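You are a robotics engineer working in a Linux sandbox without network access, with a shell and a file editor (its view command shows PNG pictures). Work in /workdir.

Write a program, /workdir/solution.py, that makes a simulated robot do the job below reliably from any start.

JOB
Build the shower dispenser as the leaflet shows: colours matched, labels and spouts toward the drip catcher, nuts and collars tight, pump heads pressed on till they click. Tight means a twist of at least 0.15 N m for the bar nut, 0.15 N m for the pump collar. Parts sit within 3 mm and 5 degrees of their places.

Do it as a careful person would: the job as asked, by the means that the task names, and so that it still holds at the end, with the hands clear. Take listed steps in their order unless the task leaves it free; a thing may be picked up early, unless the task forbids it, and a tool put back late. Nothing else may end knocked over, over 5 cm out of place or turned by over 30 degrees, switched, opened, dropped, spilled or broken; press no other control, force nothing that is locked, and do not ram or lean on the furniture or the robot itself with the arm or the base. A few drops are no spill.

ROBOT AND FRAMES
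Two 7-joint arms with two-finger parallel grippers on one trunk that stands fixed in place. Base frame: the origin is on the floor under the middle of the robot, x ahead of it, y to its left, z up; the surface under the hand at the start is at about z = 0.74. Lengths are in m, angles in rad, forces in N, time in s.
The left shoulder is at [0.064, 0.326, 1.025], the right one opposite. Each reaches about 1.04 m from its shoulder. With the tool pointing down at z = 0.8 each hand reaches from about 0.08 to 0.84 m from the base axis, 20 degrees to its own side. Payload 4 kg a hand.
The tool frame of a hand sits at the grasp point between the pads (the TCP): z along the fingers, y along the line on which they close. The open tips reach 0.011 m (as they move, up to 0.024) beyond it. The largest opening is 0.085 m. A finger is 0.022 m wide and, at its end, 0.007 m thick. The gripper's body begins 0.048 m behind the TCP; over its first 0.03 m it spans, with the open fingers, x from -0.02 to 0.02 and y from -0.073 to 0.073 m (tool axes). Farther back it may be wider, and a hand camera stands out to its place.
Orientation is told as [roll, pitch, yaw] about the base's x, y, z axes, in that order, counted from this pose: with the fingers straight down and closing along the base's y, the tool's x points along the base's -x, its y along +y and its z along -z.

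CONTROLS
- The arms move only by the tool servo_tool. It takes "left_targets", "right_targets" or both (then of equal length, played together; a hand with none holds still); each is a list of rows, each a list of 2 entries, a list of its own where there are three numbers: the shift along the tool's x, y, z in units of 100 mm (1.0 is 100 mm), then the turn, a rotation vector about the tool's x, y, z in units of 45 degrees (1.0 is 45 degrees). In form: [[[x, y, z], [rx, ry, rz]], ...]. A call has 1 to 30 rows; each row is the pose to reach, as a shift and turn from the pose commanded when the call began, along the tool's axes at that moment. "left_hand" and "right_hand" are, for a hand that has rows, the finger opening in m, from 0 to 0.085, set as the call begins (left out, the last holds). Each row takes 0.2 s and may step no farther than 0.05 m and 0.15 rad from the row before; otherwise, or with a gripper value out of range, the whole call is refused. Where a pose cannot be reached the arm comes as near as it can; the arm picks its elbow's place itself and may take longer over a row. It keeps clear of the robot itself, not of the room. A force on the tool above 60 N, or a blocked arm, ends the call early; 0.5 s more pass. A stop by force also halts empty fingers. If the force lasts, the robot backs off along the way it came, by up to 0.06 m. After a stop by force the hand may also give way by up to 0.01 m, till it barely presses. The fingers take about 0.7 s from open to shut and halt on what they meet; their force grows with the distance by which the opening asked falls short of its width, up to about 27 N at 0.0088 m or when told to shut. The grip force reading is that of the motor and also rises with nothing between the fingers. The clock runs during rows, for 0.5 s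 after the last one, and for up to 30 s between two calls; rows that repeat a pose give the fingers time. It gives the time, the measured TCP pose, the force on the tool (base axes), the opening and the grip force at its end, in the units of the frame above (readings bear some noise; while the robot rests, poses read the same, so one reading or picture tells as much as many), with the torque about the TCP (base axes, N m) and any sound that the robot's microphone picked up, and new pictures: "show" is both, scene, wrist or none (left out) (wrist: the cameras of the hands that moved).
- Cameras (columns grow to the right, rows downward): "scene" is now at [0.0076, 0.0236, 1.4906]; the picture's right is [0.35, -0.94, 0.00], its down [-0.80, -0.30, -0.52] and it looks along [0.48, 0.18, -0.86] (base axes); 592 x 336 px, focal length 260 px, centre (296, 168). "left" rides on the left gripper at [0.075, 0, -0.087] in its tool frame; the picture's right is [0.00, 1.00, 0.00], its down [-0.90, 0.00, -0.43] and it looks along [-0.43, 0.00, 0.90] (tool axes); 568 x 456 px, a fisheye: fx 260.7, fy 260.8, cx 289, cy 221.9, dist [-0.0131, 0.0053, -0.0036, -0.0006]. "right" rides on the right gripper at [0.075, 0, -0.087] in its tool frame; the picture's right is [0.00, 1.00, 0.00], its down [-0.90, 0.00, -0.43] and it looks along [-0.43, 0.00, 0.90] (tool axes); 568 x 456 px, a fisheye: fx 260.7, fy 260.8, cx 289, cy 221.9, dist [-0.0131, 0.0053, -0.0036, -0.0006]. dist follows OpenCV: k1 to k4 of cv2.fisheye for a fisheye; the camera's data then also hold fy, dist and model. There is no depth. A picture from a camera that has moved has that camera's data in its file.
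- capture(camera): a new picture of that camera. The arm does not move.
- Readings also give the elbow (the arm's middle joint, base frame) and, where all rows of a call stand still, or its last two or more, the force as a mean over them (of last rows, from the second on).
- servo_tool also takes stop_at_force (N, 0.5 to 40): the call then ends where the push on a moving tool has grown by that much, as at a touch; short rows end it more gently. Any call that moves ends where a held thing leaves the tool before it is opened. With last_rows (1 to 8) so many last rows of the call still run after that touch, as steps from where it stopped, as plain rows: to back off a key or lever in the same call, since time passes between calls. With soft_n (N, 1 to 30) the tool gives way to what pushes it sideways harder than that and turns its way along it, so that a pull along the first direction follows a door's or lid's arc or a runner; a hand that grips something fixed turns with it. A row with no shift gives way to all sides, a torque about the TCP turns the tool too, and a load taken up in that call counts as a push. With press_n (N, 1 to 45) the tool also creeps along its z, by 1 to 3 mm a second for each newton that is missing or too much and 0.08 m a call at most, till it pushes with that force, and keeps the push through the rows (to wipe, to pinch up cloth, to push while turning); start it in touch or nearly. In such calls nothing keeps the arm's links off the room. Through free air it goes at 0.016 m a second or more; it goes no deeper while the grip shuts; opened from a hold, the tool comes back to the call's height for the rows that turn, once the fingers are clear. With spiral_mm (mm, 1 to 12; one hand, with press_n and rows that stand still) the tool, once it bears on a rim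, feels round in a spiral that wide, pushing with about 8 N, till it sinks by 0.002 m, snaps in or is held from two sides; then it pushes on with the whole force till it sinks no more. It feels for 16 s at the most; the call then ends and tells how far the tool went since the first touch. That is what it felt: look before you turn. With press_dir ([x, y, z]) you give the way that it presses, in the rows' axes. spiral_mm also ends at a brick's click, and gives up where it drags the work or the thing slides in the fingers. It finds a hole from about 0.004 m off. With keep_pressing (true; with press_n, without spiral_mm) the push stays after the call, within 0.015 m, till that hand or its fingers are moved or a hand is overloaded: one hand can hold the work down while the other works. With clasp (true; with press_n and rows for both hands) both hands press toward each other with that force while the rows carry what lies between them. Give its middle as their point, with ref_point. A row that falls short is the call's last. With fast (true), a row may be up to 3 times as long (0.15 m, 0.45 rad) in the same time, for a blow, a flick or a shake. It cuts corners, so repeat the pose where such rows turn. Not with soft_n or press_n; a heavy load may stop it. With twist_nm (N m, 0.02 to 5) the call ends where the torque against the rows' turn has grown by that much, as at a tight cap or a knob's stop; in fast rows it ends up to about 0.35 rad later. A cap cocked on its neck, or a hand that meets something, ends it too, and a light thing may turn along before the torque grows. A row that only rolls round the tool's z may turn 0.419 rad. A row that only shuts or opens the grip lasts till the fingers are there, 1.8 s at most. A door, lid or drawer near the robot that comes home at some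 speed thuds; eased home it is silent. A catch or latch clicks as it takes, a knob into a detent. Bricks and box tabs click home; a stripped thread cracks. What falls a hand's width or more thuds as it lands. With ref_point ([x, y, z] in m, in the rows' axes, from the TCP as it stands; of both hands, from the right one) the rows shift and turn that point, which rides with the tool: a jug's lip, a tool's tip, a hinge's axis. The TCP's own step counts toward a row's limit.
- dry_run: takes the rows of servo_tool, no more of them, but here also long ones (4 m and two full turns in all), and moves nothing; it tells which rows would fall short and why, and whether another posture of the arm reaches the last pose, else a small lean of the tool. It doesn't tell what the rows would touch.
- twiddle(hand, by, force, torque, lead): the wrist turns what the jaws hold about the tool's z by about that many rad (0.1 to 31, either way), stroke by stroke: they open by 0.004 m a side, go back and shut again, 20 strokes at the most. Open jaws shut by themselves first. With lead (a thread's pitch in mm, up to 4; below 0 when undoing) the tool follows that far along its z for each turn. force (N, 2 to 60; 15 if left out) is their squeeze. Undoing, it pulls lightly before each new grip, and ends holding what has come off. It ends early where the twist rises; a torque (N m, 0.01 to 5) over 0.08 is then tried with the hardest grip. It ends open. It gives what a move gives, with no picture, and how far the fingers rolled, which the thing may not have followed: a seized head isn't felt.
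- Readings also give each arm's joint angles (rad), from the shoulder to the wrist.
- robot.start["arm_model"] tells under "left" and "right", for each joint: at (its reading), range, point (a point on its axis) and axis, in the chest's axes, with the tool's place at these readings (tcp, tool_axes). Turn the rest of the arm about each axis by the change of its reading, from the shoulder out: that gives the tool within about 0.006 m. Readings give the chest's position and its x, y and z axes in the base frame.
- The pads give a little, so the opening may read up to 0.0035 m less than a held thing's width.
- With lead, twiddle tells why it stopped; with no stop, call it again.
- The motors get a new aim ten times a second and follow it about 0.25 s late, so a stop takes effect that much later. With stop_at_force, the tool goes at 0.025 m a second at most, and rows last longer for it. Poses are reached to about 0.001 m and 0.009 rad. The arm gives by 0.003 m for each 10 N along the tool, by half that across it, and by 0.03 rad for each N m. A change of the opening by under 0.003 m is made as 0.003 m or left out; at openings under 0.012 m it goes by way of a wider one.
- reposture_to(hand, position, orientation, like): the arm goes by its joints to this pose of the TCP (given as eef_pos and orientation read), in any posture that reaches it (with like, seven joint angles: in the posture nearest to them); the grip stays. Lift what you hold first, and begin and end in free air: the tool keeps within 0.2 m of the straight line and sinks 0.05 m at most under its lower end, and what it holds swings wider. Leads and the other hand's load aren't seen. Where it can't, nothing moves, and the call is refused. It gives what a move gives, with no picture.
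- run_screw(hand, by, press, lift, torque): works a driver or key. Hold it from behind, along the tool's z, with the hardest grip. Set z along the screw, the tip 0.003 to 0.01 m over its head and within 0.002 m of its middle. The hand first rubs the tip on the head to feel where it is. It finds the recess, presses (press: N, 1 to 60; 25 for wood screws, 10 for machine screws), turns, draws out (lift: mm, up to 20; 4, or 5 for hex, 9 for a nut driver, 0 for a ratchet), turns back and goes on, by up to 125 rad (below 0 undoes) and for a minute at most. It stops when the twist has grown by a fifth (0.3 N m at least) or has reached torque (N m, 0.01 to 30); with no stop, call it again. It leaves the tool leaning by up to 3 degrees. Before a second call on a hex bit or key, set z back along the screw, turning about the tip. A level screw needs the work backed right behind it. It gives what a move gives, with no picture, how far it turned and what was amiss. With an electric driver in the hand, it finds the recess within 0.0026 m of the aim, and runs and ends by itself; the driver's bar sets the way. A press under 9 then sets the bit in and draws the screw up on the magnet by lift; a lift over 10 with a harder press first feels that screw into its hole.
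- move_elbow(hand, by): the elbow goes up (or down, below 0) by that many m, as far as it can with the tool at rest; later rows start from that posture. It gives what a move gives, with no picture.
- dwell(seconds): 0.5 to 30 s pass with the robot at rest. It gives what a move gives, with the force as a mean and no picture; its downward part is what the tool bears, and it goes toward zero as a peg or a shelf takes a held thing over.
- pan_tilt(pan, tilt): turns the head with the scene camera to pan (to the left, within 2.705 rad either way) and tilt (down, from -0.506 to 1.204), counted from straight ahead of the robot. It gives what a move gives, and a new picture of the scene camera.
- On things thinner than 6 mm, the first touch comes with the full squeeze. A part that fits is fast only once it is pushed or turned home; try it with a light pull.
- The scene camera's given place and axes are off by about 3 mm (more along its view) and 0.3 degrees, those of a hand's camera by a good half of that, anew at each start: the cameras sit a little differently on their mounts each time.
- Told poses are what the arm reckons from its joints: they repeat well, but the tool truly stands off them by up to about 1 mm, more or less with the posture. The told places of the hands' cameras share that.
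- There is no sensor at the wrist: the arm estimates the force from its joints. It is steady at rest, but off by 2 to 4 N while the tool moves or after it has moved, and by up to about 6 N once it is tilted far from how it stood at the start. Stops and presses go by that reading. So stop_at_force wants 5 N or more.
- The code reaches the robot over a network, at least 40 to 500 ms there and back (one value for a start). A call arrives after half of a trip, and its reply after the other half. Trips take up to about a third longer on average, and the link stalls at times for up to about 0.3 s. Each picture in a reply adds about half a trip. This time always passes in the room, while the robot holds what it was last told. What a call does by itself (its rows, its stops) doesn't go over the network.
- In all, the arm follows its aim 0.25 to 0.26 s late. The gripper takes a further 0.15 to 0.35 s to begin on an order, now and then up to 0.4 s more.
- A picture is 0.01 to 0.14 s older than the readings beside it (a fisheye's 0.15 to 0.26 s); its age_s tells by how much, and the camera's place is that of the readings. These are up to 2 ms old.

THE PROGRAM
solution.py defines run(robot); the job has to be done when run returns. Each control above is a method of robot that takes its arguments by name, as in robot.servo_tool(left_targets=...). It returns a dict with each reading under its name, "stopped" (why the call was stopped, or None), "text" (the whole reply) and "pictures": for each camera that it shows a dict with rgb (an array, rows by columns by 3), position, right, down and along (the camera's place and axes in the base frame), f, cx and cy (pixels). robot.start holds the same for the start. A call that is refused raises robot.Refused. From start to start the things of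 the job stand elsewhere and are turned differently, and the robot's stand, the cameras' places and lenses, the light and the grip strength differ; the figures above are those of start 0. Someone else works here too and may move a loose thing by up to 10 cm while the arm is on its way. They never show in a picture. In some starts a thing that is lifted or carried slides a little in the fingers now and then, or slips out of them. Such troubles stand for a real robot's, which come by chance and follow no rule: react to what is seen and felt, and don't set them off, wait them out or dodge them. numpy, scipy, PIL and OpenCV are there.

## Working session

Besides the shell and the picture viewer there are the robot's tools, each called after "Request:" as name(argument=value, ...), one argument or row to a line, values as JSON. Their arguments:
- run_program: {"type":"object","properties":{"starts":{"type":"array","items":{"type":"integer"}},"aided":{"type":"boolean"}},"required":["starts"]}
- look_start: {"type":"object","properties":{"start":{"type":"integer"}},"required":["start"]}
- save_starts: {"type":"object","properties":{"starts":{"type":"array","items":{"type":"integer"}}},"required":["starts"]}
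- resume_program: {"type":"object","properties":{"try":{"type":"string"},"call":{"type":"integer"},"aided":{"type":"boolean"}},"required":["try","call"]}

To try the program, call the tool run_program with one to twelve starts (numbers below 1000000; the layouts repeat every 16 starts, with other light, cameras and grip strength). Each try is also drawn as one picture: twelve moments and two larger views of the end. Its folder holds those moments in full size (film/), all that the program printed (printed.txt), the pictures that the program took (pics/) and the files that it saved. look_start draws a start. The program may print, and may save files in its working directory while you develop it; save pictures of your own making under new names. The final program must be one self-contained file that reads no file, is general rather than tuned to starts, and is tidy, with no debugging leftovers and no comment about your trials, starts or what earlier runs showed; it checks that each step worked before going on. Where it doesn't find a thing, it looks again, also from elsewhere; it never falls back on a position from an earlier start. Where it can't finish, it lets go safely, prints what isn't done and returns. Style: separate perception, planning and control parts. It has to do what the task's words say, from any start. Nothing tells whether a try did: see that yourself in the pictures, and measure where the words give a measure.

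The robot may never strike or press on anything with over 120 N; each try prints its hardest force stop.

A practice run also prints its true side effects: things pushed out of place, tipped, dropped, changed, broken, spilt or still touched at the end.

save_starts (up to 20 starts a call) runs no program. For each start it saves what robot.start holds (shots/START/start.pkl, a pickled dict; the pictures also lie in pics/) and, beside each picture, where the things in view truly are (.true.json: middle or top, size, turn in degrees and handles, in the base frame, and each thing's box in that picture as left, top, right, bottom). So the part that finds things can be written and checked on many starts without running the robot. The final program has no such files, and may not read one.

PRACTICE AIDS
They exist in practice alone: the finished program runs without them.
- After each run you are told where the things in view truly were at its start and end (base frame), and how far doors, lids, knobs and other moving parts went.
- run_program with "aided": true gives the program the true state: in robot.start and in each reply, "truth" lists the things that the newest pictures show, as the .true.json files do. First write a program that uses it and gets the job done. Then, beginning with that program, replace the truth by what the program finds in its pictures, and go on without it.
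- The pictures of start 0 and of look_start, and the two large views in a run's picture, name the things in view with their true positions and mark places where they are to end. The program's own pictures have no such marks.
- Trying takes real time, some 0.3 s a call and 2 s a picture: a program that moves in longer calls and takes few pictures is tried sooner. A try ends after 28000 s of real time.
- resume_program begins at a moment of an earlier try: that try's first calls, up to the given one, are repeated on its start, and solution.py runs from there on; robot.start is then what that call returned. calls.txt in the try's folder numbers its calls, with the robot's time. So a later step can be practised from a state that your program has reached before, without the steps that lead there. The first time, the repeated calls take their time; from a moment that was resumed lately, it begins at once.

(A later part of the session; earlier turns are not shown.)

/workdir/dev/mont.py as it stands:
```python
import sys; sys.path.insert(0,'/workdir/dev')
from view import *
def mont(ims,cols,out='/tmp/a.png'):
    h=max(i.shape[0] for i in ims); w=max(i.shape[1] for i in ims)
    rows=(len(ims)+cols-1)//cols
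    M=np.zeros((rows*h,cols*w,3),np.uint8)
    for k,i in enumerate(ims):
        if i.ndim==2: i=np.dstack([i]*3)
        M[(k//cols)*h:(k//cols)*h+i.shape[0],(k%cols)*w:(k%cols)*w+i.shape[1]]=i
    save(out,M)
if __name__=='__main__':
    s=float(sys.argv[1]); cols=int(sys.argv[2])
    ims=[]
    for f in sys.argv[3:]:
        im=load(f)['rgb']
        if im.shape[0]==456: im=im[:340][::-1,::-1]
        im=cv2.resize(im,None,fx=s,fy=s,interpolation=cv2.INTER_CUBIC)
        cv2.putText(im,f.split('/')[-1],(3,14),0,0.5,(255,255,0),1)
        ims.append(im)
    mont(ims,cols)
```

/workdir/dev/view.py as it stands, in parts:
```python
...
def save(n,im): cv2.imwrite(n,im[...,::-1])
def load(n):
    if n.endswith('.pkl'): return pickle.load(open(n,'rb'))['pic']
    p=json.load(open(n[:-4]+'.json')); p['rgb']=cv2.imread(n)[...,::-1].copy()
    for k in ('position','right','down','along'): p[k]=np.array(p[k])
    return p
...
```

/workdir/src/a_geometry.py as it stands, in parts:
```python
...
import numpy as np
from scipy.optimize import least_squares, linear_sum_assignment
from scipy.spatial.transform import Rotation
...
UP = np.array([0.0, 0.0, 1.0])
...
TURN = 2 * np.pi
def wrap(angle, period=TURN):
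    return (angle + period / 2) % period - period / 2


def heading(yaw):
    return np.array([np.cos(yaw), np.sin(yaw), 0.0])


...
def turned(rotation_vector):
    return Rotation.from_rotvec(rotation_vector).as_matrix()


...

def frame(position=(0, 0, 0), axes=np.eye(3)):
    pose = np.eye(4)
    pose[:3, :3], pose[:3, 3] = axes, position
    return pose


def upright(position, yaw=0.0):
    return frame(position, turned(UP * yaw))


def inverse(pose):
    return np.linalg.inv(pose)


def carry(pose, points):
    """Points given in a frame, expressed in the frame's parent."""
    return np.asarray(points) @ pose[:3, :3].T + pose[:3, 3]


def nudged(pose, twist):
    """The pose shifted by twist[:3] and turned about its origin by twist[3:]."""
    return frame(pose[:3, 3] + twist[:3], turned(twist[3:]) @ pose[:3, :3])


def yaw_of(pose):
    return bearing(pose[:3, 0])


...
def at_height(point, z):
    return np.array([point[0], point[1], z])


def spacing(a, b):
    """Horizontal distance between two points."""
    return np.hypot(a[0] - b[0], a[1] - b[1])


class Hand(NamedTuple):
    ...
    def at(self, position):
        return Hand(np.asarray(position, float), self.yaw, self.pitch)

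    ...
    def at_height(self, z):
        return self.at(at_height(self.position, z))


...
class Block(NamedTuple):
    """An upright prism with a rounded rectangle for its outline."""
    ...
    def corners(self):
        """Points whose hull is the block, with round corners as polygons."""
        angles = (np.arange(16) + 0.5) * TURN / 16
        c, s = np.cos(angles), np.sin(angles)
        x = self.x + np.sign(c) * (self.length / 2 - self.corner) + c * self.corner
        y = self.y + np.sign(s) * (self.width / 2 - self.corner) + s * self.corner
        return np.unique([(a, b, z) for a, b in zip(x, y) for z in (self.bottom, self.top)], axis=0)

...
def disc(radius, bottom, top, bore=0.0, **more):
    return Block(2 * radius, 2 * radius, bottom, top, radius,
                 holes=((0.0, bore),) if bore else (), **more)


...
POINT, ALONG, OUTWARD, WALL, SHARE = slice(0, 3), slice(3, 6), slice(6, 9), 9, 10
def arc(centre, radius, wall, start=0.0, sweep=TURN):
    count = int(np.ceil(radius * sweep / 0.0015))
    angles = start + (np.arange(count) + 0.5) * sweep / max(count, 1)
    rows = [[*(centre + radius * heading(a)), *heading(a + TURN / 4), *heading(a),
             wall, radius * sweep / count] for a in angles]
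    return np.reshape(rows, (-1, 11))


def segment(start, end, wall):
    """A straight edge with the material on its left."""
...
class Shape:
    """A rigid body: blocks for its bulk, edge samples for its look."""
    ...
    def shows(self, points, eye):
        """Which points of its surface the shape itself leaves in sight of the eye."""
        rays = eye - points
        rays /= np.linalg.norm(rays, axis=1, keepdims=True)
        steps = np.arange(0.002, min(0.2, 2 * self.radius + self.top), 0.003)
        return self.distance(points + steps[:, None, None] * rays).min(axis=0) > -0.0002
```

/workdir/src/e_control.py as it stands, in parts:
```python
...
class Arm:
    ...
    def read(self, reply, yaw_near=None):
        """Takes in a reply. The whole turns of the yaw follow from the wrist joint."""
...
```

View /tmp/a.png

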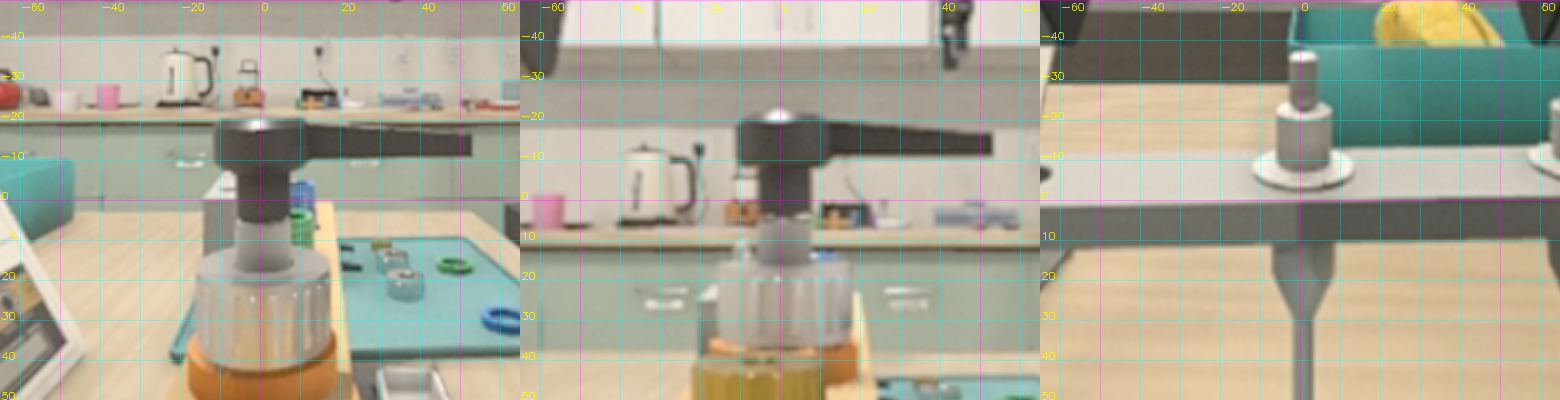

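```bash
cd /workdir; cat > src/b_kit.py <<'E'


# =============================================================================
# The kit. Each shape has its origin at the middle of its foot, its length
# along x and its front (label, spout, the stand's catcher side) toward -y.
# =============================================================================

TABLE = 0.740
TRAY = TABLE + 0.004
POCKETS = (-0.072, 0.0, 0.072)
POSTS = (-0.122, 0.122)
RACK_HOLES = (-0.070, 0.0, 0.070)

STAND = Shape([Block(0.274, 0.126, 0, 0.012, 0.004, y=-0.027),
               Block(0.204, 0.060, 0.012, 0.025, sharp=False,
                     holes=tuple((x, 0.026) for x in POCKETS)),
               *(disc(0.006, 0.012, 0.109, x=x, sharp=False) for x in POSTS),
               *(disc(0.003, 0.109, 0.129, x=x, sharp=False) for x in POSTS)],
              [arc([x, 0, 0.0123], 0.0162, 0) for x in POCKETS])
RACK = Shape([Block(0.190, 0.035, 0.096, 0.104),
              *(Block(0.008, 0.035, 0, 0.096, x=x, sharp=False) for x in (-0.091, 0.091))],
             period=np.pi)
CATCHER = Shape([Block(0.200, 0.034, 0, 0.018, 0.005)], period=np.pi)
FLASK = Shape([Block(0.050, 0.050, 0, 0.096, 0.004), disc(0.012, 0.096, 0.128, 0.0094)],
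              period=TURN / 4)
BAR = Shape([Block(0.268, 0.044, 0, 0.008, 0.001,
                   holes=(*((x, 0.0142) for x in POCKETS), *((x, 0.0037) for x in POSTS)))],
            period=np.pi)
NUT = Shape([disc(0.012, 0, 0.013, 0.0033)], period=0)
RING = Shape([disc(0.0185, 0, 0.008, 0.0135)], period=0)
CORE = Shape([disc(0.0025, 0, 0.068, sharp=False), disc(0.0077, 0.068, 0.100, sharp=False),
              disc(0.0125, 0.100, 0.1015), disc(0.0066, 0.1015, 0.116),
              disc(0.0033, 0.116, 0.129)], period=0)
COLLAR = Shape([disc(0.0165, 0, 0.018, 0.0073)], period=0)
HEAD = Shape([disc(0.0065, 0, 0.012, sharp=False), disc(0.0123, 0.012, 0.0232),
              Block(0.008, 0.042, 0.014, 0.0195, y=-0.031, sharp=False)],
             [segment([-0.0060, -0.0125, 0.0228], [-0.0040, -0.0525, 0.0198], 0.007),
              segment([-0.0040, -0.0525, 0.0198], [0.0040, -0.0525, 0.0198], 0.006),
              segment([0.0040, -0.0525, 0.0198], [0.0060, -0.0125, 0.0228], 0.007)])

CAMERA = np.array([0.075, 0.0, -0.087])     # in the tool frame


def tip_reach(opening):
    """How far the fingertips stand beyond the TCP; the fingers swing on links."""
    link = 0.05715
    return 0.011 + np.sqrt(link ** 2 - (opening / 2 - 0.0056) ** 2) - 0.766 * link


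def hand_blocks(opening):
    """The gripper and its camera, in the tool frame."""
    tip, half = tip_reach(opening), opening / 2
    blocks = [Block(0.040, 0.070, -0.100, -0.048), disc(0.040, -0.300, -0.098),
              Block(0.022, 0.040, -0.120, -0.080, x=-0.048),
              Block(0.060, 0.028, -0.125, -0.080, x=0.068),
              Block(0.050, 0.094, -0.170, -0.130, x=0.055)]
    for side in (-1, 1):
        blocks += [Block(0.022, 0.008, tip - 0.038, tip, y=side * (half + 0.004)),
                   Block(0.039, 0.031, tip - 0.062, tip - 0.038, y=side * (half + 0.0155)),
                   Block(0.028, 0.042, -0.092, tip - 0.062, y=side * 0.050)]
    return blocks
E
cat > src/c_perception.py <<'E'


# =============================================================================
# Perception: shapes are found by matching their edges in hand camera pictures
# =============================================================================

def edge_field(image, valid):
    """Per pixel: the edge's doubled direction as a vector that is about 1 long
    on the ridge of any clear edge, and the edge's plain strength."""
    smooth = cv2.GaussianBlur(image, (0, 0), 0.7)
    gx, gy = cv2.Sobel(smooth, -1, 1, 0) / 8, cv2.Sobel(smooth, -1, 0, 1) / 8
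    xx, yy, xy = (gx * gx).sum(2), (gy * gy).sum(2), (gx * gy).sum(2)
    grain = np.percentile((xx + yy)[valid], 30) if valid.any() else 1.0
    scale = valid / (cv2.dilate(xx + yy, np.ones((3, 3))) + 5 * grain + 1)
    return np.dstack([(xx - yy) * scale, 2 * xy * scale, np.sqrt(xx + yy)]).astype(np.float32)


def lookup(image, pixels, interpolation=cv2.INTER_LINEAR):
    pixels = np.atleast_3d(pixels).astype(np.float32)
    return cv2.remap(image, pixels[..., 0], pixels[..., 1], interpolation)


class View:
    """One fisheye picture, with the hand and what it holds masked out."""

    def __init__(self, picture, mount, hand_pose, opening, held=None):
        self.picture, self.hand_pose = picture, hand_pose
        self.rgb = picture["rgb"].astype(np.float32)
        self.remount(mount)
        rows, columns = np.indices(self.rgb.shape[:2])
        lens = np.hypot(columns - picture["cx"], rows - picture["cy"]) < 1.03 * picture["f"]
        lens[:3], lens[-3:], lens[:, :3], lens[:, -3:] = False, False, False, False
        gripper = [b for b in hand_blocks(opening) if b.x == 0 and b.top > -0.09]
        self.beside_hand = self.without(lens, gripper, hand_pose)
        self.beside_load = (self.without(self.beside_hand, held[0].blocks, held[1])
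                            if held else self.beside_hand)
        self.edges = edge_field(self.rgb, lens)

    def remount(self, mount):
        """Corrects the told camera pose by a shift and a turn in its own frame."""
        told = np.column_stack([self.picture[key] for key in ("right", "down", "along")])
        self.eye = self.picture["position"] + told @ mount[:3]
        self.axes = told @ turned(mount[3:])

    def project(self, points):
        picture = self.picture
        x, y, z = np.moveaxis((points - self.eye) @ self.axes, -1, 0)
        radius = np.hypot(x, y) + 1e-12
        angle = np.arctan2(radius, z)
        gain = angle * np.polyval([*picture["dist"][::-1], 1], angle ** 2) / radius
        return np.stack([picture["cx"] + picture["f"] * gain * x,
                         picture["cy"] + picture["fy"] * gain * y], -1)

    def without(self, mask, blocks, pose):
        hidden = np.zeros(mask.shape, np.uint8)
        for block in blocks:
            outline = cv2.convexHull(self.project(carry(pose, block.corners())).astype(np.int32))
            cv2.fillConvexPoly(hidden, outline, 1)
        return mask & (cv2.dilate(hidden, np.ones((7, 7))) == 0)

    def sees(self, points, in_hand=False):
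        mask = self.beside_hand if in_hand else self.beside_load
        pixels = self.project(points).reshape(-1, points.shape[-2], 2)
        return lookup(mask.astype(np.uint8), pixels, cv2.INTER_NEAREST).reshape(points.shape[:-1]) > 0

    def colours(self, points):
        """The colours of those of the points that are in sight."""
        return lookup(self.rgb, self.project(points)[None])[0][self.sees(points)]


class Fit(NamedTuple):
    pose: np.ndarray
    score: float    # about 1 where all edges in sight match, about 0 by chance
    seen: float     # the length of edge in sight, as a share of all in one view


class Trace:
    """The edges of a posed shape that one view should show, and how they move
    in the picture, across themselves, when the shape is nudged."""

    def __init__(self, view, shape, pose, in_hand=False):
        self.view = view
        eye, edges = carry(inverse(pose), view.eye), shape.edges
        feet = edges - np.outer(edges[:, WALL], np.r_[UP, np.zeros(8)])
        walled = np.sum((eye - edges[:, POINT]) * edges[:, OUTWARD], axis=1) > 0
        walled &= edges[:, WALL] > 0
        self.locate(edges, pose)
        depth = np.abs(np.sum((view.project(carry(pose, feet[:, POINT])) - self.pixels)
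                              * self.across, axis=1))
        weights = np.r_[np.where(walled & (depth > 0.6), 0.4, 1.0),
                        np.where(walled & (depth > 3) & (edges[:, WALL] < 0.02), 0.3, 0.0)]
        edges = np.vstack([edges, feet])
        shown = (weights > 0) & view.sees(carry(pose, edges[:, POINT]), in_hand)
        shown[shown] = shape.shows(edges[shown, POINT], eye)
        self.edges, self.weights = edges[shown], (weights * edges[:, SHARE] / 0.002)[shown]
        self.seen = self.weights.sum() * 0.002 / shape.edges[:, SHARE].sum()
        self.locate(self.edges, pose)

    def locate(self, edges, pose):
        self.points = carry(pose, edges[:, POINT])
        self.pixels = self.view.project(self.points)
        along = self.view.project(self.points + 1e-4 * edges[:, ALONG] @ pose[:3, :3].T) - self.pixels
        self.across = along[:, ::-1] * (1, -1) / np.linalg.norm(along, axis=1, keepdims=True)
        self.lever = self.points - pose[:3, 3]

    def rates(self):
        """Pixels across each edge per unit of twist."""
        moved = self.view.project(self.points + 1e-4 * np.eye(3)[:, None]) - self.pixels
        shift = np.sum(moved * self.across, axis=2).T / 1e-4
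        return np.hstack([shift, np.cross(self.lever, shift)])

    def profiles(self, offsets):
        """The evidence of a parallel edge, and its strength, at offsets across."""
        pixels = self.pixels[:, None] + offsets[:, None] * self.across[:, None]
        found = lookup(self.view.edges, pixels, cv2.INTER_CUBIC)
        x, y = self.across[:, :1], self.across[:, 1:]
        return found[..., 0] * (x * x - y * y) + found[..., 1] * 2 * x * y, found[..., 2]

    def nearest_edges(self, span):
        """The offset of the picture's edge from each sample, and the trust in it."""
        offsets = np.arange(-span - 1, span + 1.01, 0.5)
        evidence, strength = self.profiles(offsets)
        left, middle, right = strength[:, :-2], strength[:, 1:-1], strength[:, 2:]
        merit = (middle >= left) * (middle > right) * np.maximum(evidence[:, 1:-1], 0)
        best = np.argmax(merit * np.sqrt(middle) * np.exp(-(offsets[1:-1] / span) ** 2), axis=1)
        left, middle, right, merit = (a[np.arange(len(best)), best] for a in (left, middle, right, merit))
        between = np.clip((left - right) / (2 * (left - 2 * middle + right) - 1e-6), -1, 1)
        return offsets[1:-1][best] + 0.5 * between, merit


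def traces_of(views, shape, pose, in_hand=False):
    traces = [Trace(view, shape, pose, in_hand) for view in views]
    return [trace for trace in traces if len(trace.edges) >= 6]


def fit(views, shape, pose, leeway, in_hand=False):
    """Refines a pose. The rows of leeway are the twists by which it may be off."""
    leeway, amounts = np.asarray(leeway), np.zeros(len(leeway))
    for stage, span in enumerate((None, 2.0, 1.5, 1.5)):
        now = nudged(pose, amounts @ leeway)
        if stage < 2:
            traces = traces_of(views, shape, now, in_hand)
        if not traces:
            return Fit(pose, 0.0, 0.0)
        for trace in traces:
            trace.locate(trace.edges, now)
        rates = np.vstack([trace.rates() for trace in traces]) @ leeway.T
        weights = np.concatenate([trace.weights for trace in traces])
        if span is None:
            amounts = best_guess(traces, rates, weights)
            continue
        offsets, trust = np.hstack([trace.nearest_edges(span) for trace in traces])
        change = np.zeros_like(amounts)
        for scale in (1.0, 0.6, 0.4, 0.3, 0.3):
            pull = weights * trust / (1 + ((offsets - rates @ change) / scale) ** 2) / 0.5 ** 2
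            change = np.linalg.solve(rates.T * pull @ rates + np.eye(len(change)),
                                     rates.T * pull @ offsets - amounts)
        amounts = amounts + change
    evidence = np.concatenate([trace.profiles(np.array([-0.5, 0, 0.5]))[0].max(axis=1)
                               for trace in traces])
    return Fit(nudged(pose, amounts @ leeway), np.average(evidence, weights=weights),
               max(trace.seen for trace in traces))


def best_guess(traces, rates, weights):
    """Tries poses all over the leeway and returns the one with most evidence."""
    span = int(min(np.abs(rates).sum(axis=1).max() + 1, 24))
    evidence = np.vstack([trace.profiles(np.arange(-span, span + 0.1, 0.5))[0] for trace in traces])
    evidence = cv2.GaussianBlur(evidence, (7, 1), 1.2)
    some = slice(None, None, 1 + len(weights) // 400)
    rates, weights, evidence = rates[some], weights[some], evidence[some]
    best, random = np.zeros(rates.shape[1]), np.random.default_rng(0)
    for spread in (1.0, 0.3, 0.1):
        guesses = best + spread * random.uniform(-1, 1, (1000, len(best)))
        guesses[0] = best
        index = np.clip(np.rint(2 * (guesses @ rates.T + span)), 0, 4 * span).astype(int)
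        support = evidence[np.arange(len(weights)), index] @ weights / weights.sum()
        best = guesses[np.argmax(support - 0.01 * (guesses ** 2).sum(axis=1))]
    return best


def sliding(shape, reach, turn=None):
    """The leeway of a thing that lies on a level surface."""
    leeway = np.diag([reach, reach, 0, 0, 0, reach / shape.radius if turn is None else turn])
    return leeway[[0, 1, 5] if shape.period else [0, 1]]


class Plan:
    """Views laid onto level planes over a stretch of the table, for wide searches."""

    def __init__(self, views, low, high, cell=0.001):
        self.views, self.low, self.cell, self.fields = views, np.array(low[:2]), cell, {}
        self.xs, self.ys = (np.arange(low[k], high[k], cell) for k in (0, 1))

    def field(self, z):
        """The mean edge field at a height, and where any view sees it."""
        key = round(z / 0.002)
        if key not in self.fields:
            total = np.zeros((len(self.ys), len(self.xs), 3), np.float32)
            for view in self.views:
                height = view.eye[2] - z
                near = [np.flatnonzero(np.abs(axis - view.eye[k]) < height)
                        for k, axis in enumerate((self.xs, self.ys))]
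                if min(map(len, near)) < 8:
                    continue
                x, y = np.meshgrid(self.xs[near[0]], self.ys[near[1]])
                points = np.dstack([x, y, np.full_like(x, z)])
                slant = np.hypot(x - view.eye[0], y - view.eye[1]) / height
                valid = view.sees(points) & (slant < 1)
                weight = valid * np.exp(-4 * slant ** 2)
                found = edge_field(lookup(view.rgb, view.project(points), cv2.INTER_CUBIC), valid)
                found[..., 2] = 1
                total[np.ix_(near[1], near[0])] += found * weight[..., None]
            self.fields[key] = total[..., :2] / (total[..., 2:] + 0.01)
        return self.fields[key]

    def search(self, shape, rest, count, yaws=None):
        """The likeliest poses of a shape that rests as in the pose rest, slid and
        turned anywhere on the plan."""
        edges = shape.edges[shape.shows(shape.edges[:, POINT], carry(inverse(rest), UP * 10))]
        if yaws is None:
            yaws = np.arange(0, shape.period or 1e-9, 3 * self.cell / shape.radius)
        heights = carry(rest, edges[:, POINT])[:, 2]
        levels = np.round(heights / 0.008)
        size = cv2.getOptimalDFTSize(len(self.ys)), cv2.getOptimalDFTSize(len(self.xs))
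        layers = [(levels == level, spectrum(self.field(heights[levels == level].mean()), size))
                  for level in np.unique(levels)]
        best, best_yaw = np.full(size, -1.0), np.zeros(size)
        for yaw in yaws:
            pose = upright((0, 0, 0), yaw) @ rest
            cells = np.rint(carry(pose, edges[:, POINT]) / self.cell).astype(int)
            along = edges[:, ALONG] @ pose[:3, :3].T
            votes = -np.exp(2j * np.arctan2(along[:, 1], along[:, 0])) * edges[:, SHARE]
            product = 0
            for chosen, transform in layers:
                stamp = np.zeros(size, np.complex64)
                np.add.at(stamp, (cells[chosen, 1] % size[0], cells[chosen, 0] % size[1]), votes[chosen])
                product = product + transform * np.conj(fft2(stamp))
            score = ifft2(product).real / edges[:, SHARE].sum()
            best_yaw[score > best] = yaw
            best = np.maximum(best, score)
        poses = []
        for _ in range(count):
            row, column = np.unravel_index(np.argmax(best), size)
            place = (*(self.low + self.cell * np.array([column, row])), 0)
            poses.append((upright(place, best_yaw[row, column]) @ rest, best[row, column]))
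            cv2.circle(best, (int(column), int(row)), int(0.01 / self.cell), -1.0, -1)
        return poses


def spectrum(edges, size):
    smooth = cv2.GaussianBlur(edges, (0, 0), 0.7)
    return fft2(smooth[..., 0] + 1j * smooth[..., 1], size)
E
sed -i 's/^from scipy.optimize/from scipy.fft import fft2, ifft2\nfrom scipy.optimize/' src/a_geometry.py
cat > dev/lib.py <<'E'
import sys,pickle,time,glob; sys.path.insert(0,'/workdir/dev')
for _f in sorted(glob.glob('/workdir/src/[a-f]_*.py')): exec(compile(open(_f).read(),_f,'exec'))
np.set_printoptions(suppress=True,linewidth=200,precision=4)
import mont as _m
def data(s,mount=np.zeros(6)):
    d=pickle.load(open(glob.glob(f'/workdir/runs/*_start{s}/data.pkl')[0],'rb')); V={}
    for l in d['log']: V.setdefault(l['tag'],[]).append(View(l['pic'],mount,frame(l['p'],l['axes']),l['w']))
    return V,d['truth']
def draw(view,shape,pose,half=None,scale=4,in_hand=False,text='',gamma=0.7):
    t=Trace(view,shape,pose,in_hand); c=t.pixels.mean(0) if len(t.pixels) else view.project(pose[:3,3])
    half=half or int(np.abs(t.pixels-c).max()+12); 
    M=np.array([[scale,0,-(c[0]-half)*scale],[0,scale,-(c[1]-half)*scale]],float)
    im=cv2.warpAffine((np.clip(view.rgb/255,0,1)**gamma*255).astype(np.uint8),M,(int(2*half*scale),)*2,flags=cv2.INTER_CUBIC)
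    for p,w in zip(t.pixels,t.weights/t.edges[:,SHARE]*.002): cv2.circle(im,tuple(((M[:,:2]@p+M[:,2])*16).astype(int)),16,(255,0,0) if w>.9 else (255,255,0) if w>.35 else (255,0,255),-1,cv2.LINE_AA,4)
    cv2.putText(im,text,(3,14),0,0.5,(255,255,255),3); cv2.putText(im,text,(3,14),0,0.5,(0,0,0),1); return im
E
cat > /tmp/t1.py <<'E'
from lib import *
KINDS=dict(stand=(STAND,TABLE,1),rack=(RACK,TRAY,1),bar=(BAR,.756,1),catcher=(CATCHER,TRAY,1),flask=(FLASK,TRAY,3),ring=(RING,TRAY,3),nut=(NUT,TRAY,2),collar=(COLLAR,TRAY,3),head=(HEAD,TRAY,3),core=(CORE,.748,3))
for s in map(int,sys.argv[1:]):
    V,T=data(s); P=Plan(V['survey'],(0.15,-0.45),(0.80,0.9),0.0015); print('START',s)
    for n,(sh,z,k) in KINDS.items():
        t0=time.time(); c=P.search(sh,frame((0,0,z)),k+2); t1=time.time(); out=[]
        for p,sc in c:
            vs=sorted([v for v in V['survey'] if v.sees(p[None,:3,3]+UP*sh.top)[0]],key=lambda v:spacing(v.eye,p[:3,3]))[:2]
            f=fit(vs,sh,p,sliding(sh,.003)); out.append(f'({f.pose[0,3]:.3f},{f.pose[1,3]:.3f},{np.degrees(yaw_of(f.pose)):.0f}) {sc:.2f}/{f.score:.2f}')
        print(f'{n:8s}{t1-t0:.1f}s {time.time()-t1:.1f}s ',' '.join(out[:k]),' || ',' '.join(out[k:]))
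E
PYTHONPATH=dev python3 /tmp/t1.py 16 18
```

```text
Traceback (most recent call last):
  File "/tmp/t1.py", line 1, in <module>
    from lib import *
  File "/workdir/dev/lib.py", line 2, in <module>
    for _f in sorted(glob.glob('/workdir/src/[a-f]_*.py')): exec(compile(open(_f).read(),_f,'exec'))
                                                            ~~~~^^^^^^^^^^^^^^^^^^^^^^^^^^^^^^^^^^^^
  File "/workdir/src/a_geometry.py", line 9, in <module>
    import cv2
ModuleNotFoundError: No module named 'cv2'
```

```bash
cd /workdir; echo $PYTHONPATH; cat > /workdir/dev/py <<'E'
#!/bin/bash
PYTHONPATH=$PYTHONPATH:/workdir/dev exec python3 "$@"
E
chmod +x dev/py; dev/py /tmp/t1.py 16 18
```

```text
START 16
stand   5.1s 0.2s  (0.395,0.272,69) 0.55/0.89  ||  (0.445,0.252,-111) 0.37/0.59 (0.337,0.572,90) 0.32/0.46
rack    1.7s 0.1s  (0.546,-0.041,90) 0.51/0.75  ||  (0.546,-0.061,90) 0.51/0.71 (0.286,-0.094,90) 0.48/0.65
bar     2.6s 0.2s  (0.341,0.569,90) 0.61/0.92  ||  (0.341,0.642,90) 0.39/0.59 (0.341,0.497,90) 0.37/0.56
catcher 2.1s 0.1s  (0.416,0.570,90) 0.55/0.88  ||  (0.218,-0.282,90) 0.49/0.58 (0.381,0.572,90) 0.47/0.77
flask   1.3s 0.2s  (0.506,0.483,0) 0.46/0.62 (0.506,0.654,0) 0.43/0.62 (0.506,0.570,4) 0.42/0.63  ||  (0.241,0.439,-1) 0.32/0.21 (0.363,0.203,69) 0.30/0.32
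ring    0.0s 0.1s  (0.327,-0.020,0) 0.63/0.94 (0.327,-0.086,0) 0.55/0.76 (0.327,0.045,0) 0.52/0.77  ||  (0.372,0.205,0) 0.41/0.57 (0.395,0.269,0) 0.39/0.55
nut     0.8s 0.1s  (0.327,-0.149,0) 0.65/0.91 (0.393,-0.149,0) 0.61/0.88  ||  (0.328,-0.019,0) 0.48/0.76 (0.328,0.045,0) 0.41/0.64
collar  0.0s 0.1s  (0.392,-0.086,0) 0.62/0.91 (0.392,0.045,0) 0.62/0.87 (0.392,-0.020,0) 0.62/0.90  ||  (0.332,-0.021,0) 0.43/0.63 (0.331,-0.085,0) 0.36/0.50
head    4.7s 0.1s  (0.479,0.012,-89) 0.42/0.66 (0.479,-0.119,-91) 0.41/0.64 (0.480,-0.054,-92) 0.40/0.66  ||  (0.655,0.208,-8) 0.34/0.48 (0.642,0.133,170) 0.34/0.45
core    1.3s 0.1s  (0.384,-0.019,0) 0.35/0.36 (0.336,-0.021,0) 0.34/0.41 (0.545,0.019,0) 0.32/0.60  ||  (0.385,0.255,0) 0.31/0.39 (0.546,-0.050,0) 0.30/0.63
START 18
stand   4.8s 0.2s  (0.532,0.101,-101) 0.56/0.88  ||  (0.480,0.111,79) 0.37/0.54 (0.391,0.420,90) 0.32/0.50
rack    1.5s 0.1s  (0.474,0.722,-0) 0.46/0.52  ||  (0.321,-0.123,90) 0.46/0.67 (0.451,0.722,-0) 0.45/0.50
bar     2.8s 0.2s  (0.389,0.420,90) 0.62/0.93  ||  (0.389,0.492,90) 0.41/0.63 (0.389,0.429,90) 0.35/0.60
catcher 1.8s 0.1s  (0.464,0.420,90) 0.58/0.86  ||  (0.464,0.430,90) 0.51/0.73 (0.394,0.453,90) 0.46/0.65
flask   1.2s 0.2s  (0.553,0.336,-1) 0.47/0.55 (0.554,0.420,-2) 0.45/0.69 (0.553,0.505,-0) 0.44/0.59  ||  (0.530,0.082,79) 0.27/0.30 (0.539,0.131,79) 0.27/0.26
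ring    0.0s 0.1s  (0.376,-0.168,0) 0.68/0.94 (0.376,-0.233,0) 0.61/0.90 (0.376,-0.103,0) 0.60/0.91  ||  (0.443,-0.296,0) 0.37/0.50 (0.548,0.174,0) 0.36/0.46
nut     0.9s 0.1s  (0.376,-0.296,0) 0.66/0.92 (0.441,-0.296,0) 0.65/0.92  ||  (0.377,-0.168,0) 0.43/0.69 (0.377,-0.231,0) 0.36/0.53
collar  0.0s 0.2s  (0.441,-0.103,0) 0.64/0.91 (0.441,-0.233,0) 0.63/0.93 (0.441,-0.168,0) 0.62/0.93  ||  (0.378,-0.231,0) 0.40/0.63 (0.379,-0.172,0) 0.40/0.59
head    2.7s 0.2s  (0.528,-0.201,-90) 0.49/0.83 (0.529,-0.137,-89) 0.41/0.73 (0.522,-0.251,-32) 0.39/0.62  ||  (0.594,-0.319,-86) 0.37/0.67 (0.673,-0.050,174) 0.36/0.51
core    2.9s 0.3s  (0.594,-0.129,0) 0.43/0.69 (0.594,-0.199,0) 0.37/0.68 (0.368,-0.234,0) 0.33/0.34  ||  (0.369,-0.276,0) 0.32/0.27 (0.373,-0.186,0) 0.32/0.36/workdir/src/c_perception.py:125: RuntimeWarning: invalid value encountered in sqrt
  best = np.argmax(merit * np.sqrt(middle) * np.exp(-(offsets[1:-1] / span) ** 2), axis=1)
```

```bash
cd /workdir; python3 - <<'E'
s=open('/workdir/src/c_perception.py').read()
s=s.replace("np.argmax(merit * np.sqrt(middle) *","np.argmax(merit * np.sqrt(np.abs(middle)) *")
s=s.replace('''class Plan:''','''def calibrate(views, pose):
    """The camera's true mount, and the stand's pose, from views all round it."""
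    marks = []
    for view in views:
        own = fit([view], STAND, pose, sliding(STAND, 0.006))
        if own.score > 0.6:
            trace = Trace(view, STAND, own.pose)
            offsets, trust = trace.nearest_edges(2.0)
            marks.append((trace, trace.pixels + offsets[:, None] * trace.across,
                          np.sqrt(trace.weights * trust)))

    def stand_pose(x):
        return nudged(pose, np.array([x[6], x[7], 0, 0, 0, x[8]]))

    def misfit(x):
        errors = [x[:6] / 0.003]
        for trace, pixels, trust in marks:
            trace.view.remount(x[:6])
            model = trace.view.project(carry(stand_pose(x), trace.edges[:, POINT]))
            errors.append(trust * np.sum((model - pixels) * trace.across, axis=1) / 0.3)
        return np.concatenate(errors)

    if len(marks) < len(views) - 1:
        return None
    found = least_squares(misfit, np.zeros(9), loss="cauchy", x_scale=0.001)
    if np.median(np.abs(found.fun)) > 1.0:
        return None
    return found.x[:6], stand_pose(found.x)


class Plan:''')
open('/workdir/src/c_perception.py','w').write(s)
E
cat >> dev/lib.py <<'E'
def truth_pose(t):
    n=t['name']; y=np.radians(t['yaw']); c=np.array(t['centre'])
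    if 'stand' in n: return upright(at_height(c+0.027*heading(y+np.pi/2),TABLE),y)
    if 'head' in n: return upright(at_height(c+0.0195*heading(y+np.pi/2),TRAY),y)
    return upright(at_height(c,t['foot_top_z'][0]),y)
def caldata(s):
    V,T=data(s); st=[truth_pose(t) for t in T if 'stand' in t['name']][0]
    m,p=calibrate(V['cal'],st)
    for vs in V.values():
        for v in vs: v.remount(m)
    return V,T,m,p,st
E
cat > /tmp/t2.py <<'E'
from lib import *
ims=[]; off={}
def groups(sh,e):
    return np.array([f"z{q[2]*1000:.0f}{'s' if max(abs(q[3]),abs(q[4]))>.99999 else 'c'}{'x' if abs(q[6])>.99999 else 'y' if abs(q[7])>.99999 else ''}{'+' if q[6]+q[7]>0 else '-'}" if max(abs(q[3]),abs(q[4]))>.99999 else f"z{q[2]*1000:.0f}c{'o' if min((q[:2]-[x,0])@q[6:8]+10*abs(abs(q[0]-x)>.02) for x in (0,.072,-.072,.122,-.122))>0 else 'i'}" for q in e])
for s in range(16,28):
    V,T,m,p,st=caldata(s); per=[fit([v],STAND,p,sliding(STAND,.002)) for v in V['cal']]
    print(s,np.round(m*1000,2),'err',np.round((p-st)[:2,3]*1000,1),'views',np.round([np.hypot(*(f.pose-p)[:2,3])*1000 for f in per],2),np.round([f.score for f in per],2))
    items=[('stand',STAND,V['cal'][0],p)]
    for tag,sh,key in (('flask',FLASK,'gel'),('catcher',CATCHER,'catcher'),('bar',BAR,'locking'),('ring',RING,'ring'),('nut',NUT,'nut'),('collar',COLLAR,'collar'),('head',HEAD,'head'),('core',CORE,'core')):
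        v=V[tag][0]; q=min([truth_pose(t) for t in T if key in t['name']],key=lambda q:spacing(q[:3,3],v.eye))
        if tag=='collar': q=Plan([v],v.eye-.05,v.eye+.05).search(sh,frame((0,0,TRAY)),1)[0][0]
        items.append((tag,sh,v,q))
    c=np.mean([truth_pose(t)[:3,3] for t in T if 'core' in t['name']],0); items.append(('rack',RACK,min(V['survey'],key=lambda v:spacing(v.eye,c)),upright(at_height(c,TRAY),yaw_of(items[-1][3]))))
    for tag,sh,v,q in items:
        f=fit([v],sh,q,sliding(sh,.003)); t=Trace(v,sh,f.pose); o,tr=t.nearest_edges(3.0)
        r=np.sum(t.rates()[:,:3]*(t.edges[:,OUTWARD]@f.pose[:3,:3].T),1); g=groups(sh,t.edges)
        for k in set(g):
            if (tr[g==k]>.4).sum()>3: off.setdefault((tag,k),[]).append(np.median((o/r)[(g==k)&(tr>.4)])*1000)
        off.setdefault((tag,'score'),[]).append(f.score)
        if s==int(sys.argv[1]): im=draw(v,sh,f.pose,text=f'{tag} {f.score:.2f}'); w=780 if tag in('stand','bar','catcher','rack') else 260; ims.append(cv2.resize(im,(w,w),interpolation=cv2.INTER_AREA))
for k in sorted(off): print(k,np.round(np.median(off[k]),2),np.round(np.std(off[k]),2),len(off[k]),end=' | ')
big=[i[200:580] for i in ims if i.shape[0]>300]; sm=[i for i in ims if i.shape[0]<300]
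_m.save('/tmp/a.png',np.vstack([np.hstack(big[:2]),np.hstack(big[2:]),np.hstack(sm)]))
E
dev/py /tmp/t2.py 20
```

```text
16 [-0.5  -0.28 -2.33 -4.79  2.6  -1.42] err [-0.4  0.6] views [0.47 0.11 0.09 0.13 2.02 0.32 1.55] [0.89 0.94 0.91 0.89 0.92 0.96 0.91]
17 [-2.87  0.01  2.31  5.33  3.67  1.16] err [-0.6 -0.1] views [0.51 0.42 0.08 0.33 0.78 0.43 0.88] [0.85 0.91 0.87 0.84 0.92 0.88 0.9 ]
18 [ 1.5   0.94 -3.22  1.65 -0.74 -1.3 ] err [-2.5 -0.2] views [0.14 0.45 0.16 0.35 0.83 0.09 0.27] [0.91 0.94 0.94 0.91 0.92 0.93 0.93]Traceback (most recent call last):
  File "/tmp/t2.py", line 6, in <module>
    V,T,m,p,st=caldata(s); per=[fit([v],STAND,p,sliding(STAND,.002)) for v in V['cal']]
               ~~~~~~~^^^
  File "/workdir/dev/lib.py", line 23, in caldata
    m,p=calibrate(V['cal'],st)
    ^^^
TypeError: cannot unpack non-iterable NoneType object
```

View /tmp/a.png

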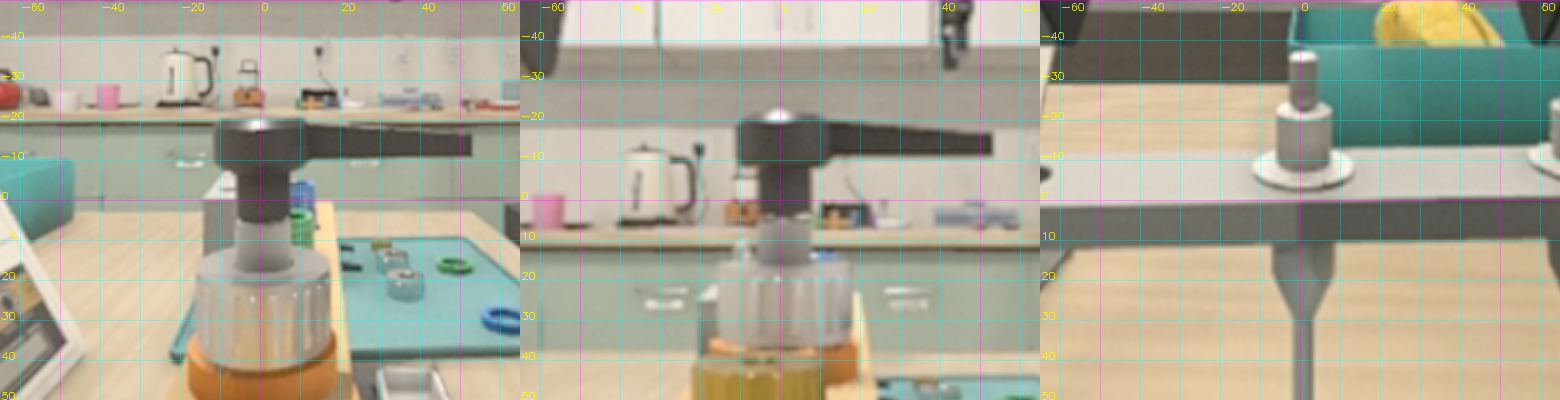

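```bash
cd /workdir; python3 - <<'E'
s=open('/workdir/src/c_perception.py').read()
s=s.replace('''    found = least_squares(misfit, np.zeros(9), loss="cauchy", x_scale=0.001)
''','''    found = least_squares(misfit, np.zeros(9), x_scale=0.001)
    found = least_squares(misfit, found.x, loss="cauchy", x_scale=0.001)
''')
s=s.replace("if np.median(np.abs(found.fun)) > 1.0:","if np.median(np.abs(found.fun)) > 3.0:")
open('/workdir/src/c_perception.py','w').write(s)
E
cat > /tmp/t3.py <<'E'
from lib import *
np.set_printoptions(precision=2)
DOTS=Shape([STAND.blocks[0]._replace(sharp=False)],STAND.drawn)
for s in range(16,28):
    V,T,m,p,st=caldata(s); lee=np.diag([.003,.003,.003,0,0,.02])[[0,1,2,5]]
    per=[fit([v],DOTS,p,lee) for v in V['cal']]; per2=[fit([v],STAND,p,lee) for v in V['cal']]
    print(s,m*1000,'err',(p-st)[:2,3]*1000)
    if s<21:
      for P in (per,per2): print('    ',' '.join(str(np.round(np.r_[(f.pose-p)[:3,3],wrap(yaw_of(f.pose)-yaw_of(p))]*1000,1)) for f in P))
E
dev/py /tmp/t3.py; python3 -c "
import pickle;d=pickle.load(open('/workdir/runs/016_start16/data.pkl','rb'));p=d['log'][14]['pic'];print({k:v for k,v in p.items() if k!='rgb'})"
```

```text
16 [-0.5  -0.28 -2.33 -4.79  2.6  -1.42] err [-0.35  0.59]
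     [-0.3 -0.3  1.2  1. ] [ 0.1 -0.   1.6 -0.5] [-0.1  0.   1.5 -0.5] [-0.   0.   1.8  0.6] [-0.9 -1.7  1.6 -0.4] [0.3 0.3 1.8 2.1] [0.2 1.4 1.3 1.3]
     [-0.1 -0.3 -0.7 -0.2] [ 0.1 -0.  -0.4  0. ] [ 0.  -0.   0.2 -0.8] [ 0.1  0.  -0.  -0.6] [-0.8 -1.8 -0.3 -0.4] [ 0.2  0.2 -0.5  2. ] [ 0.2  1.6 -0.5  1.8]
17 [-2.87  0.01  2.31  5.33  3.67  1.16] err [-0.57 -0.07]
     [-0.4  0.   1.3  0.8] [ 0.2 -0.1  0.6 -0.5] [-0.   0.1  0.9 -0.6] [-0.2  0.1  1.  -1.4] [-0.1 -0.7  0.6 -0.1] [ 0.3  0.   0.4 -0.7] [0.1 0.8 0.7 0.9]
     [-0.5  0.  -0.2  1.7] [ 0.2 -0.2 -0.5 -0. ] [ 0.2 -0.  -0.6 -0.1] [-0.1  0.1 -0.7 -0.9] [ 0.1 -0.7 -0.8  0.9] [ 0.5 -0.1 -0.3  0.5] [ 0.   0.8 -0.5  0.8]
18 [ 1.5   0.94 -3.22  1.65 -0.74 -1.3 ] err [-2.49 -0.22]
     [0.2 0.3 1.3 1.5] [-0.2 -0.3  1.1 -2. ] [ 0.2  0.   0.7 -0.4] [-0.2  0.1  1.1 -1. ] [-0.2 -0.7  0.8  1.2] [ 0.   0.1  0.4 -0. ] [ 0.2  0.4  1.3 -0.9]
     [ 0.1  0.1 -0.1  2.3] [-0.2 -0.4 -0.3 -1.8] [ 0.1 -0.  -0.5 -0.7] [-0.3  0.1 -0.3 -1.5] [-0.2 -0.7 -0.5  1.2] [ 0.1  0.  -0.3  0. ] [ 0.1  0.3  0.2 -0. ]
{'position': array([0.3923, 0.2722, 0.9916]), 'right': array([-0.5842,  0.8117, -0.0048]), 'down': array([0.733 , 0.5301, 0.4263]), 'along': array([ 0.3485,  0.2454, -0.9046]), 'f': 260.7, 'cx': 289.0, 'cy': 221.9, 'fy': 260.8, 'dist': array([-0.0131,  0.0053, -0.0036, -0.0006]), 'model': 'fisheye', 'age_s': 0.228}Traceback (most recent call last):
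  File "/tmp/t3.py", line 5, in <module>
    V,T,m,p,st=caldata(s); lee=np.diag([.003,.003,.003,0,0,.02])[[0,1,2,5]]
               ~~~~~~~^^^
  File "/workdir/dev/lib.py", line 23, in caldata
    m,p=calibrate(V['cal'],st)
    ^^^
TypeError: cannot unpack non-iterable NoneType object
```

```bash
cd /workdir; cat > /tmp/t3.py <<'E'
from lib import *
np.set_printoptions(precision=2)
DOTS=Shape([STAND.blocks[0]._replace(sharp=False)],STAND.drawn)
for s in range(16,28):
    V,T=data(s); pose=[truth_pose(t) for t in T if 'stand' in t['name']][0]
    marks=[]; sc=[]
    for view in V['cal']:
        own=fit([view],DOTS,pose,np.diag([.008,.008,.005,0,0,.02])[[0,1,2,5]]); sc.append(own.score)
        t=Trace(view,DOTS,own.pose); o,tr=t.nearest_edges(2.0); marks.append((t,t.pixels+o[:,None]*t.across,np.sqrt(t.weights*tr)))
    def mis(x,free):
        x=x*free; e=[x[:6]/.03,x[9:]/.1]; P=nudged(pose,np.array([x[6],x[7],x[9],0,0,x[8]]))
        for t,px,tr in marks:
            t.view.remount(x[:6]); q=t.edges[:,POINT]*[1+x[10],1+x[10],1]+t.edges[:,OUTWARD]*x[11]; m=t.view.project(carry(P,q)); m=(m-[289,222])*(1+x[12])+[289,222]
            e.append(tr*np.sum((m-px)*t.across,1)/.3)
        return np.concatenate(e)
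    print(s,np.round(sc,2))
    for fr in ([0,0,1,0],[1,1,1,0],[0,0,1,1]):
        free=np.r_[np.ones(9),fr]; r=least_squares(mis,np.zeros(13),args=(free,),x_scale=.001,loss='soft_l1'); print('   ',r.x*1000,'cost',round(r.cost/len(r.fun),3))
E
dev/py /tmp/t3.py
```

```text
16 [0.87 0.97 0.97 0.88 0.92 0.97 0.92]
    [-1.16 -0.83  0.29 -2.38  5.74 -1.08 -0.45  0.52  1.   -8.01 -0.   -0.18  0.  ] cost 0.234
    [-1.16 -2.26  1.37 -6.03  5.76 -1.14 -0.5   0.51  1.33 -3.35  4.41 -0.13  0.  ] cost 0.115
    [ -1.13   0.61  -4.05   2.91   5.5   -1.16  -0.47   0.52   1.09 -45.28  -1.63  -0.17  16.75] cost 0.201
17 [0.86 0.92 0.93 0.8  0.93 0.9  0.92]
    [-2.86 -0.8   3.92  4.6   3.75  0.8  -0.63 -0.02  1.89 -0.12  0.   -0.24  0.  ] cost 0.097
    [-2.88 -1.12  4.24  3.83  3.8   0.91 -0.64 -0.02  1.83 -0.56 -0.52 -0.22  0.  ] cost 0.083
    [ -2.87  -0.5    3.11   5.73   3.8    0.79  -0.63  -0.02   1.91 -19.89 -47.78  -0.24   3.18] cost 0.095
18 [0.93 0.96 0.97 0.92 0.91 0.97 0.96]
    [ 1.11  0.5  -1.75  2.15  0.33 -0.68 -2.48 -0.25  1.69  1.98  0.   -0.22  0.  ] cost 0.124
    [ 1.12  0.69 -1.92  2.64  0.3  -0.72 -2.47 -0.25  1.71  0.98 -2.51 -0.22  0.  ] cost 0.121
    [  1.11   0.18  -0.87   1.02   0.31  -0.68  -2.48  -0.25   1.68 -32.38 -24.1   -0.22  -3.36] cost 0.122
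19 [0.86 0.96 0.96 0.9  0.95 0.96 0.87]
    [-0.36  0.34 -3.85 -5.22  2.81  0.18 -0.65 -0.27  3.07 -0.03  0.   -0.2   0.  ] cost 0.095
    [-0.38  0.66 -4.09 -4.4   2.84  0.3  -0.64 -0.28  2.95  1.48 -3.81 -0.21  0.  ] cost 0.087
    [-0.36 -0.19 -2.35 -7.24  2.84  0.16 -0.64 -0.27  3.08 22.72  1.31 -0.2  -5.77] cost 0.091
20 [0.91 0.95 0.97 0.94 0.92 0.96 0.95]
    [-2.77  0.11  2.85  0.72  6.09  3.22 -0.12 -0.26  4.22  0.25  0.   -0.24  0.  ] cost 0.106
    [-2.81 -0.46  3.31 -0.74  6.22  3.29 -0.14 -0.25  4.19 -1.34  1.55 -0.22  0.  ] cost 0.08
    [ -2.79   0.65   1.23   2.73   6.15   3.16  -0.13  -0.26   4.29 -16.15  -6.12  -0.24   6.27] cost 0.1
21 [0.91 0.97 0.94 0.91 0.92 0.98 0.94]
    [ 0.57  0.46 -2.53  0.32  3.96 -1.94 -0.89  0.86 -3.67  0.96  0.   -0.12  0.  ] cost 0.114
    [ 0.55  0.64 -2.69  0.75  4.02 -1.89 -0.88  0.86 -3.69  0.53 -0.82 -0.13  0.  ] cost 0.112
    [  0.57   0.12  -1.56  -0.94   4.    -2.01  -0.88   0.86  -3.63 -23.84   2.42  -0.12  -3.71] cost 0.113
22 [0.83 0.98 0.94 0.86 0.94 0.98 0.98]
    [-1.31  1.27 -1.81 -0.34  3.1  -0.63  0.44  0.65 -4.62 23.85  0.   -0.14  0.  ] cost 0.207
    [-1.27  1.01 -1.51 -0.89  2.95 -0.75  0.43  0.66 -4.56 -1.38  3.1  -0.13  0.  ] cost 0.198
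    [-1.31  1.43 -2.22  0.25  3.08 -0.62  0.44  0.65 -4.63  9.99 -8.61 -0.14  1.58] cost 0.206
23 [0.91 0.97 0.97 0.94 0.91 0.98 0.96]
    [ 0.89  0.79 -1.89 -2.23  2.39 -3.38 -1.06 -0.91 -2.41 -0.    0.   -0.21  0.  ] cost 0.081
    [ 0.89  0.74 -1.85 -2.36  2.4  -3.39 -1.06 -0.91 -2.4  -0.46  1.56 -0.21  0.  ] cost 0.08
    [ 0.89  0.71 -1.66 -2.51  2.39 -3.38 -1.05 -0.91 -2.41 -0.81 11.63 -0.21 -0.86] cost 0.081
24 [0.89 0.97 0.94 0.9  0.92 0.98 0.96]
    [ 0.11  0.98  2.67  2.33  4.18 -1.33 -0.25  1.21  1.53  2.4   0.   -0.18  0.  ] cost 0.089
    [ 0.13  0.82  2.83  1.94  4.13 -1.36 -0.25  1.22  1.54 -0.19 -0.58 -0.17  0.  ] cost 0.085
    [ 0.11  1.13  2.25  2.89  4.16 -1.31 -0.25  1.21  1.51 -6.35 23.28 -0.18  1.62] cost 0.088
25 [0.86 0.96 0.95 0.84 0.95 0.97 0.92]
    [-1.62 -2.6  -0.6  -5.52 -0.24 -0.28 -1.13  0.97 -0.65 -0.01 -0.   -0.13  0.  ] cost 0.196
    [-1.63 -2.81 -0.45 -6.04 -0.24 -0.3  -1.13  0.97 -0.61 -1.3   3.81 -0.13  0.  ] cost 0.193
    [ -1.63  -2.28  -1.49  -4.35  -0.23  -0.25  -1.13   0.97  -0.66 -11.59 -22.12  -0.13   3.38] cost 0.195
26 [0.9  0.95 0.96 0.84 0.96 0.95 0.95]
    [ 2.08  1.06 -1.69 -0.28  4.46  0.1  -0.42  0.64  9.11  0.    0.   -0.16  0.  ] cost 0.093
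    [ 2.08  0.82 -1.45 -0.84  4.47  0.14 -0.43  0.64  9.1  -0.87  1.44 -0.15  0.  ] cost 0.085
    [  2.08   1.24  -2.16   0.39   4.44   0.11  -0.42   0.64   9.12 -39.45  -7.7   -0.16   1.84] cost 0.093
27 [0.87 0.97 0.94 0.9  0.94 0.97 0.97]
    [ 1.02  1.11 -0.36 -1.32  4.   -2.3   0.88  0.79 11.25 -0.02  0.   -0.26  0.  ] cost 0.107
    [ 1.03  0.89 -0.12 -1.79  4.   -2.44  0.87  0.78 11.36  0.62 -4.35 -0.24  0.  ] cost 0.1
    [  1.02   1.15  -0.47  -1.17   4.    -2.3    0.88   0.79  11.25 -97.91 -23.46  -0.26   0.43] cost 0.107
```

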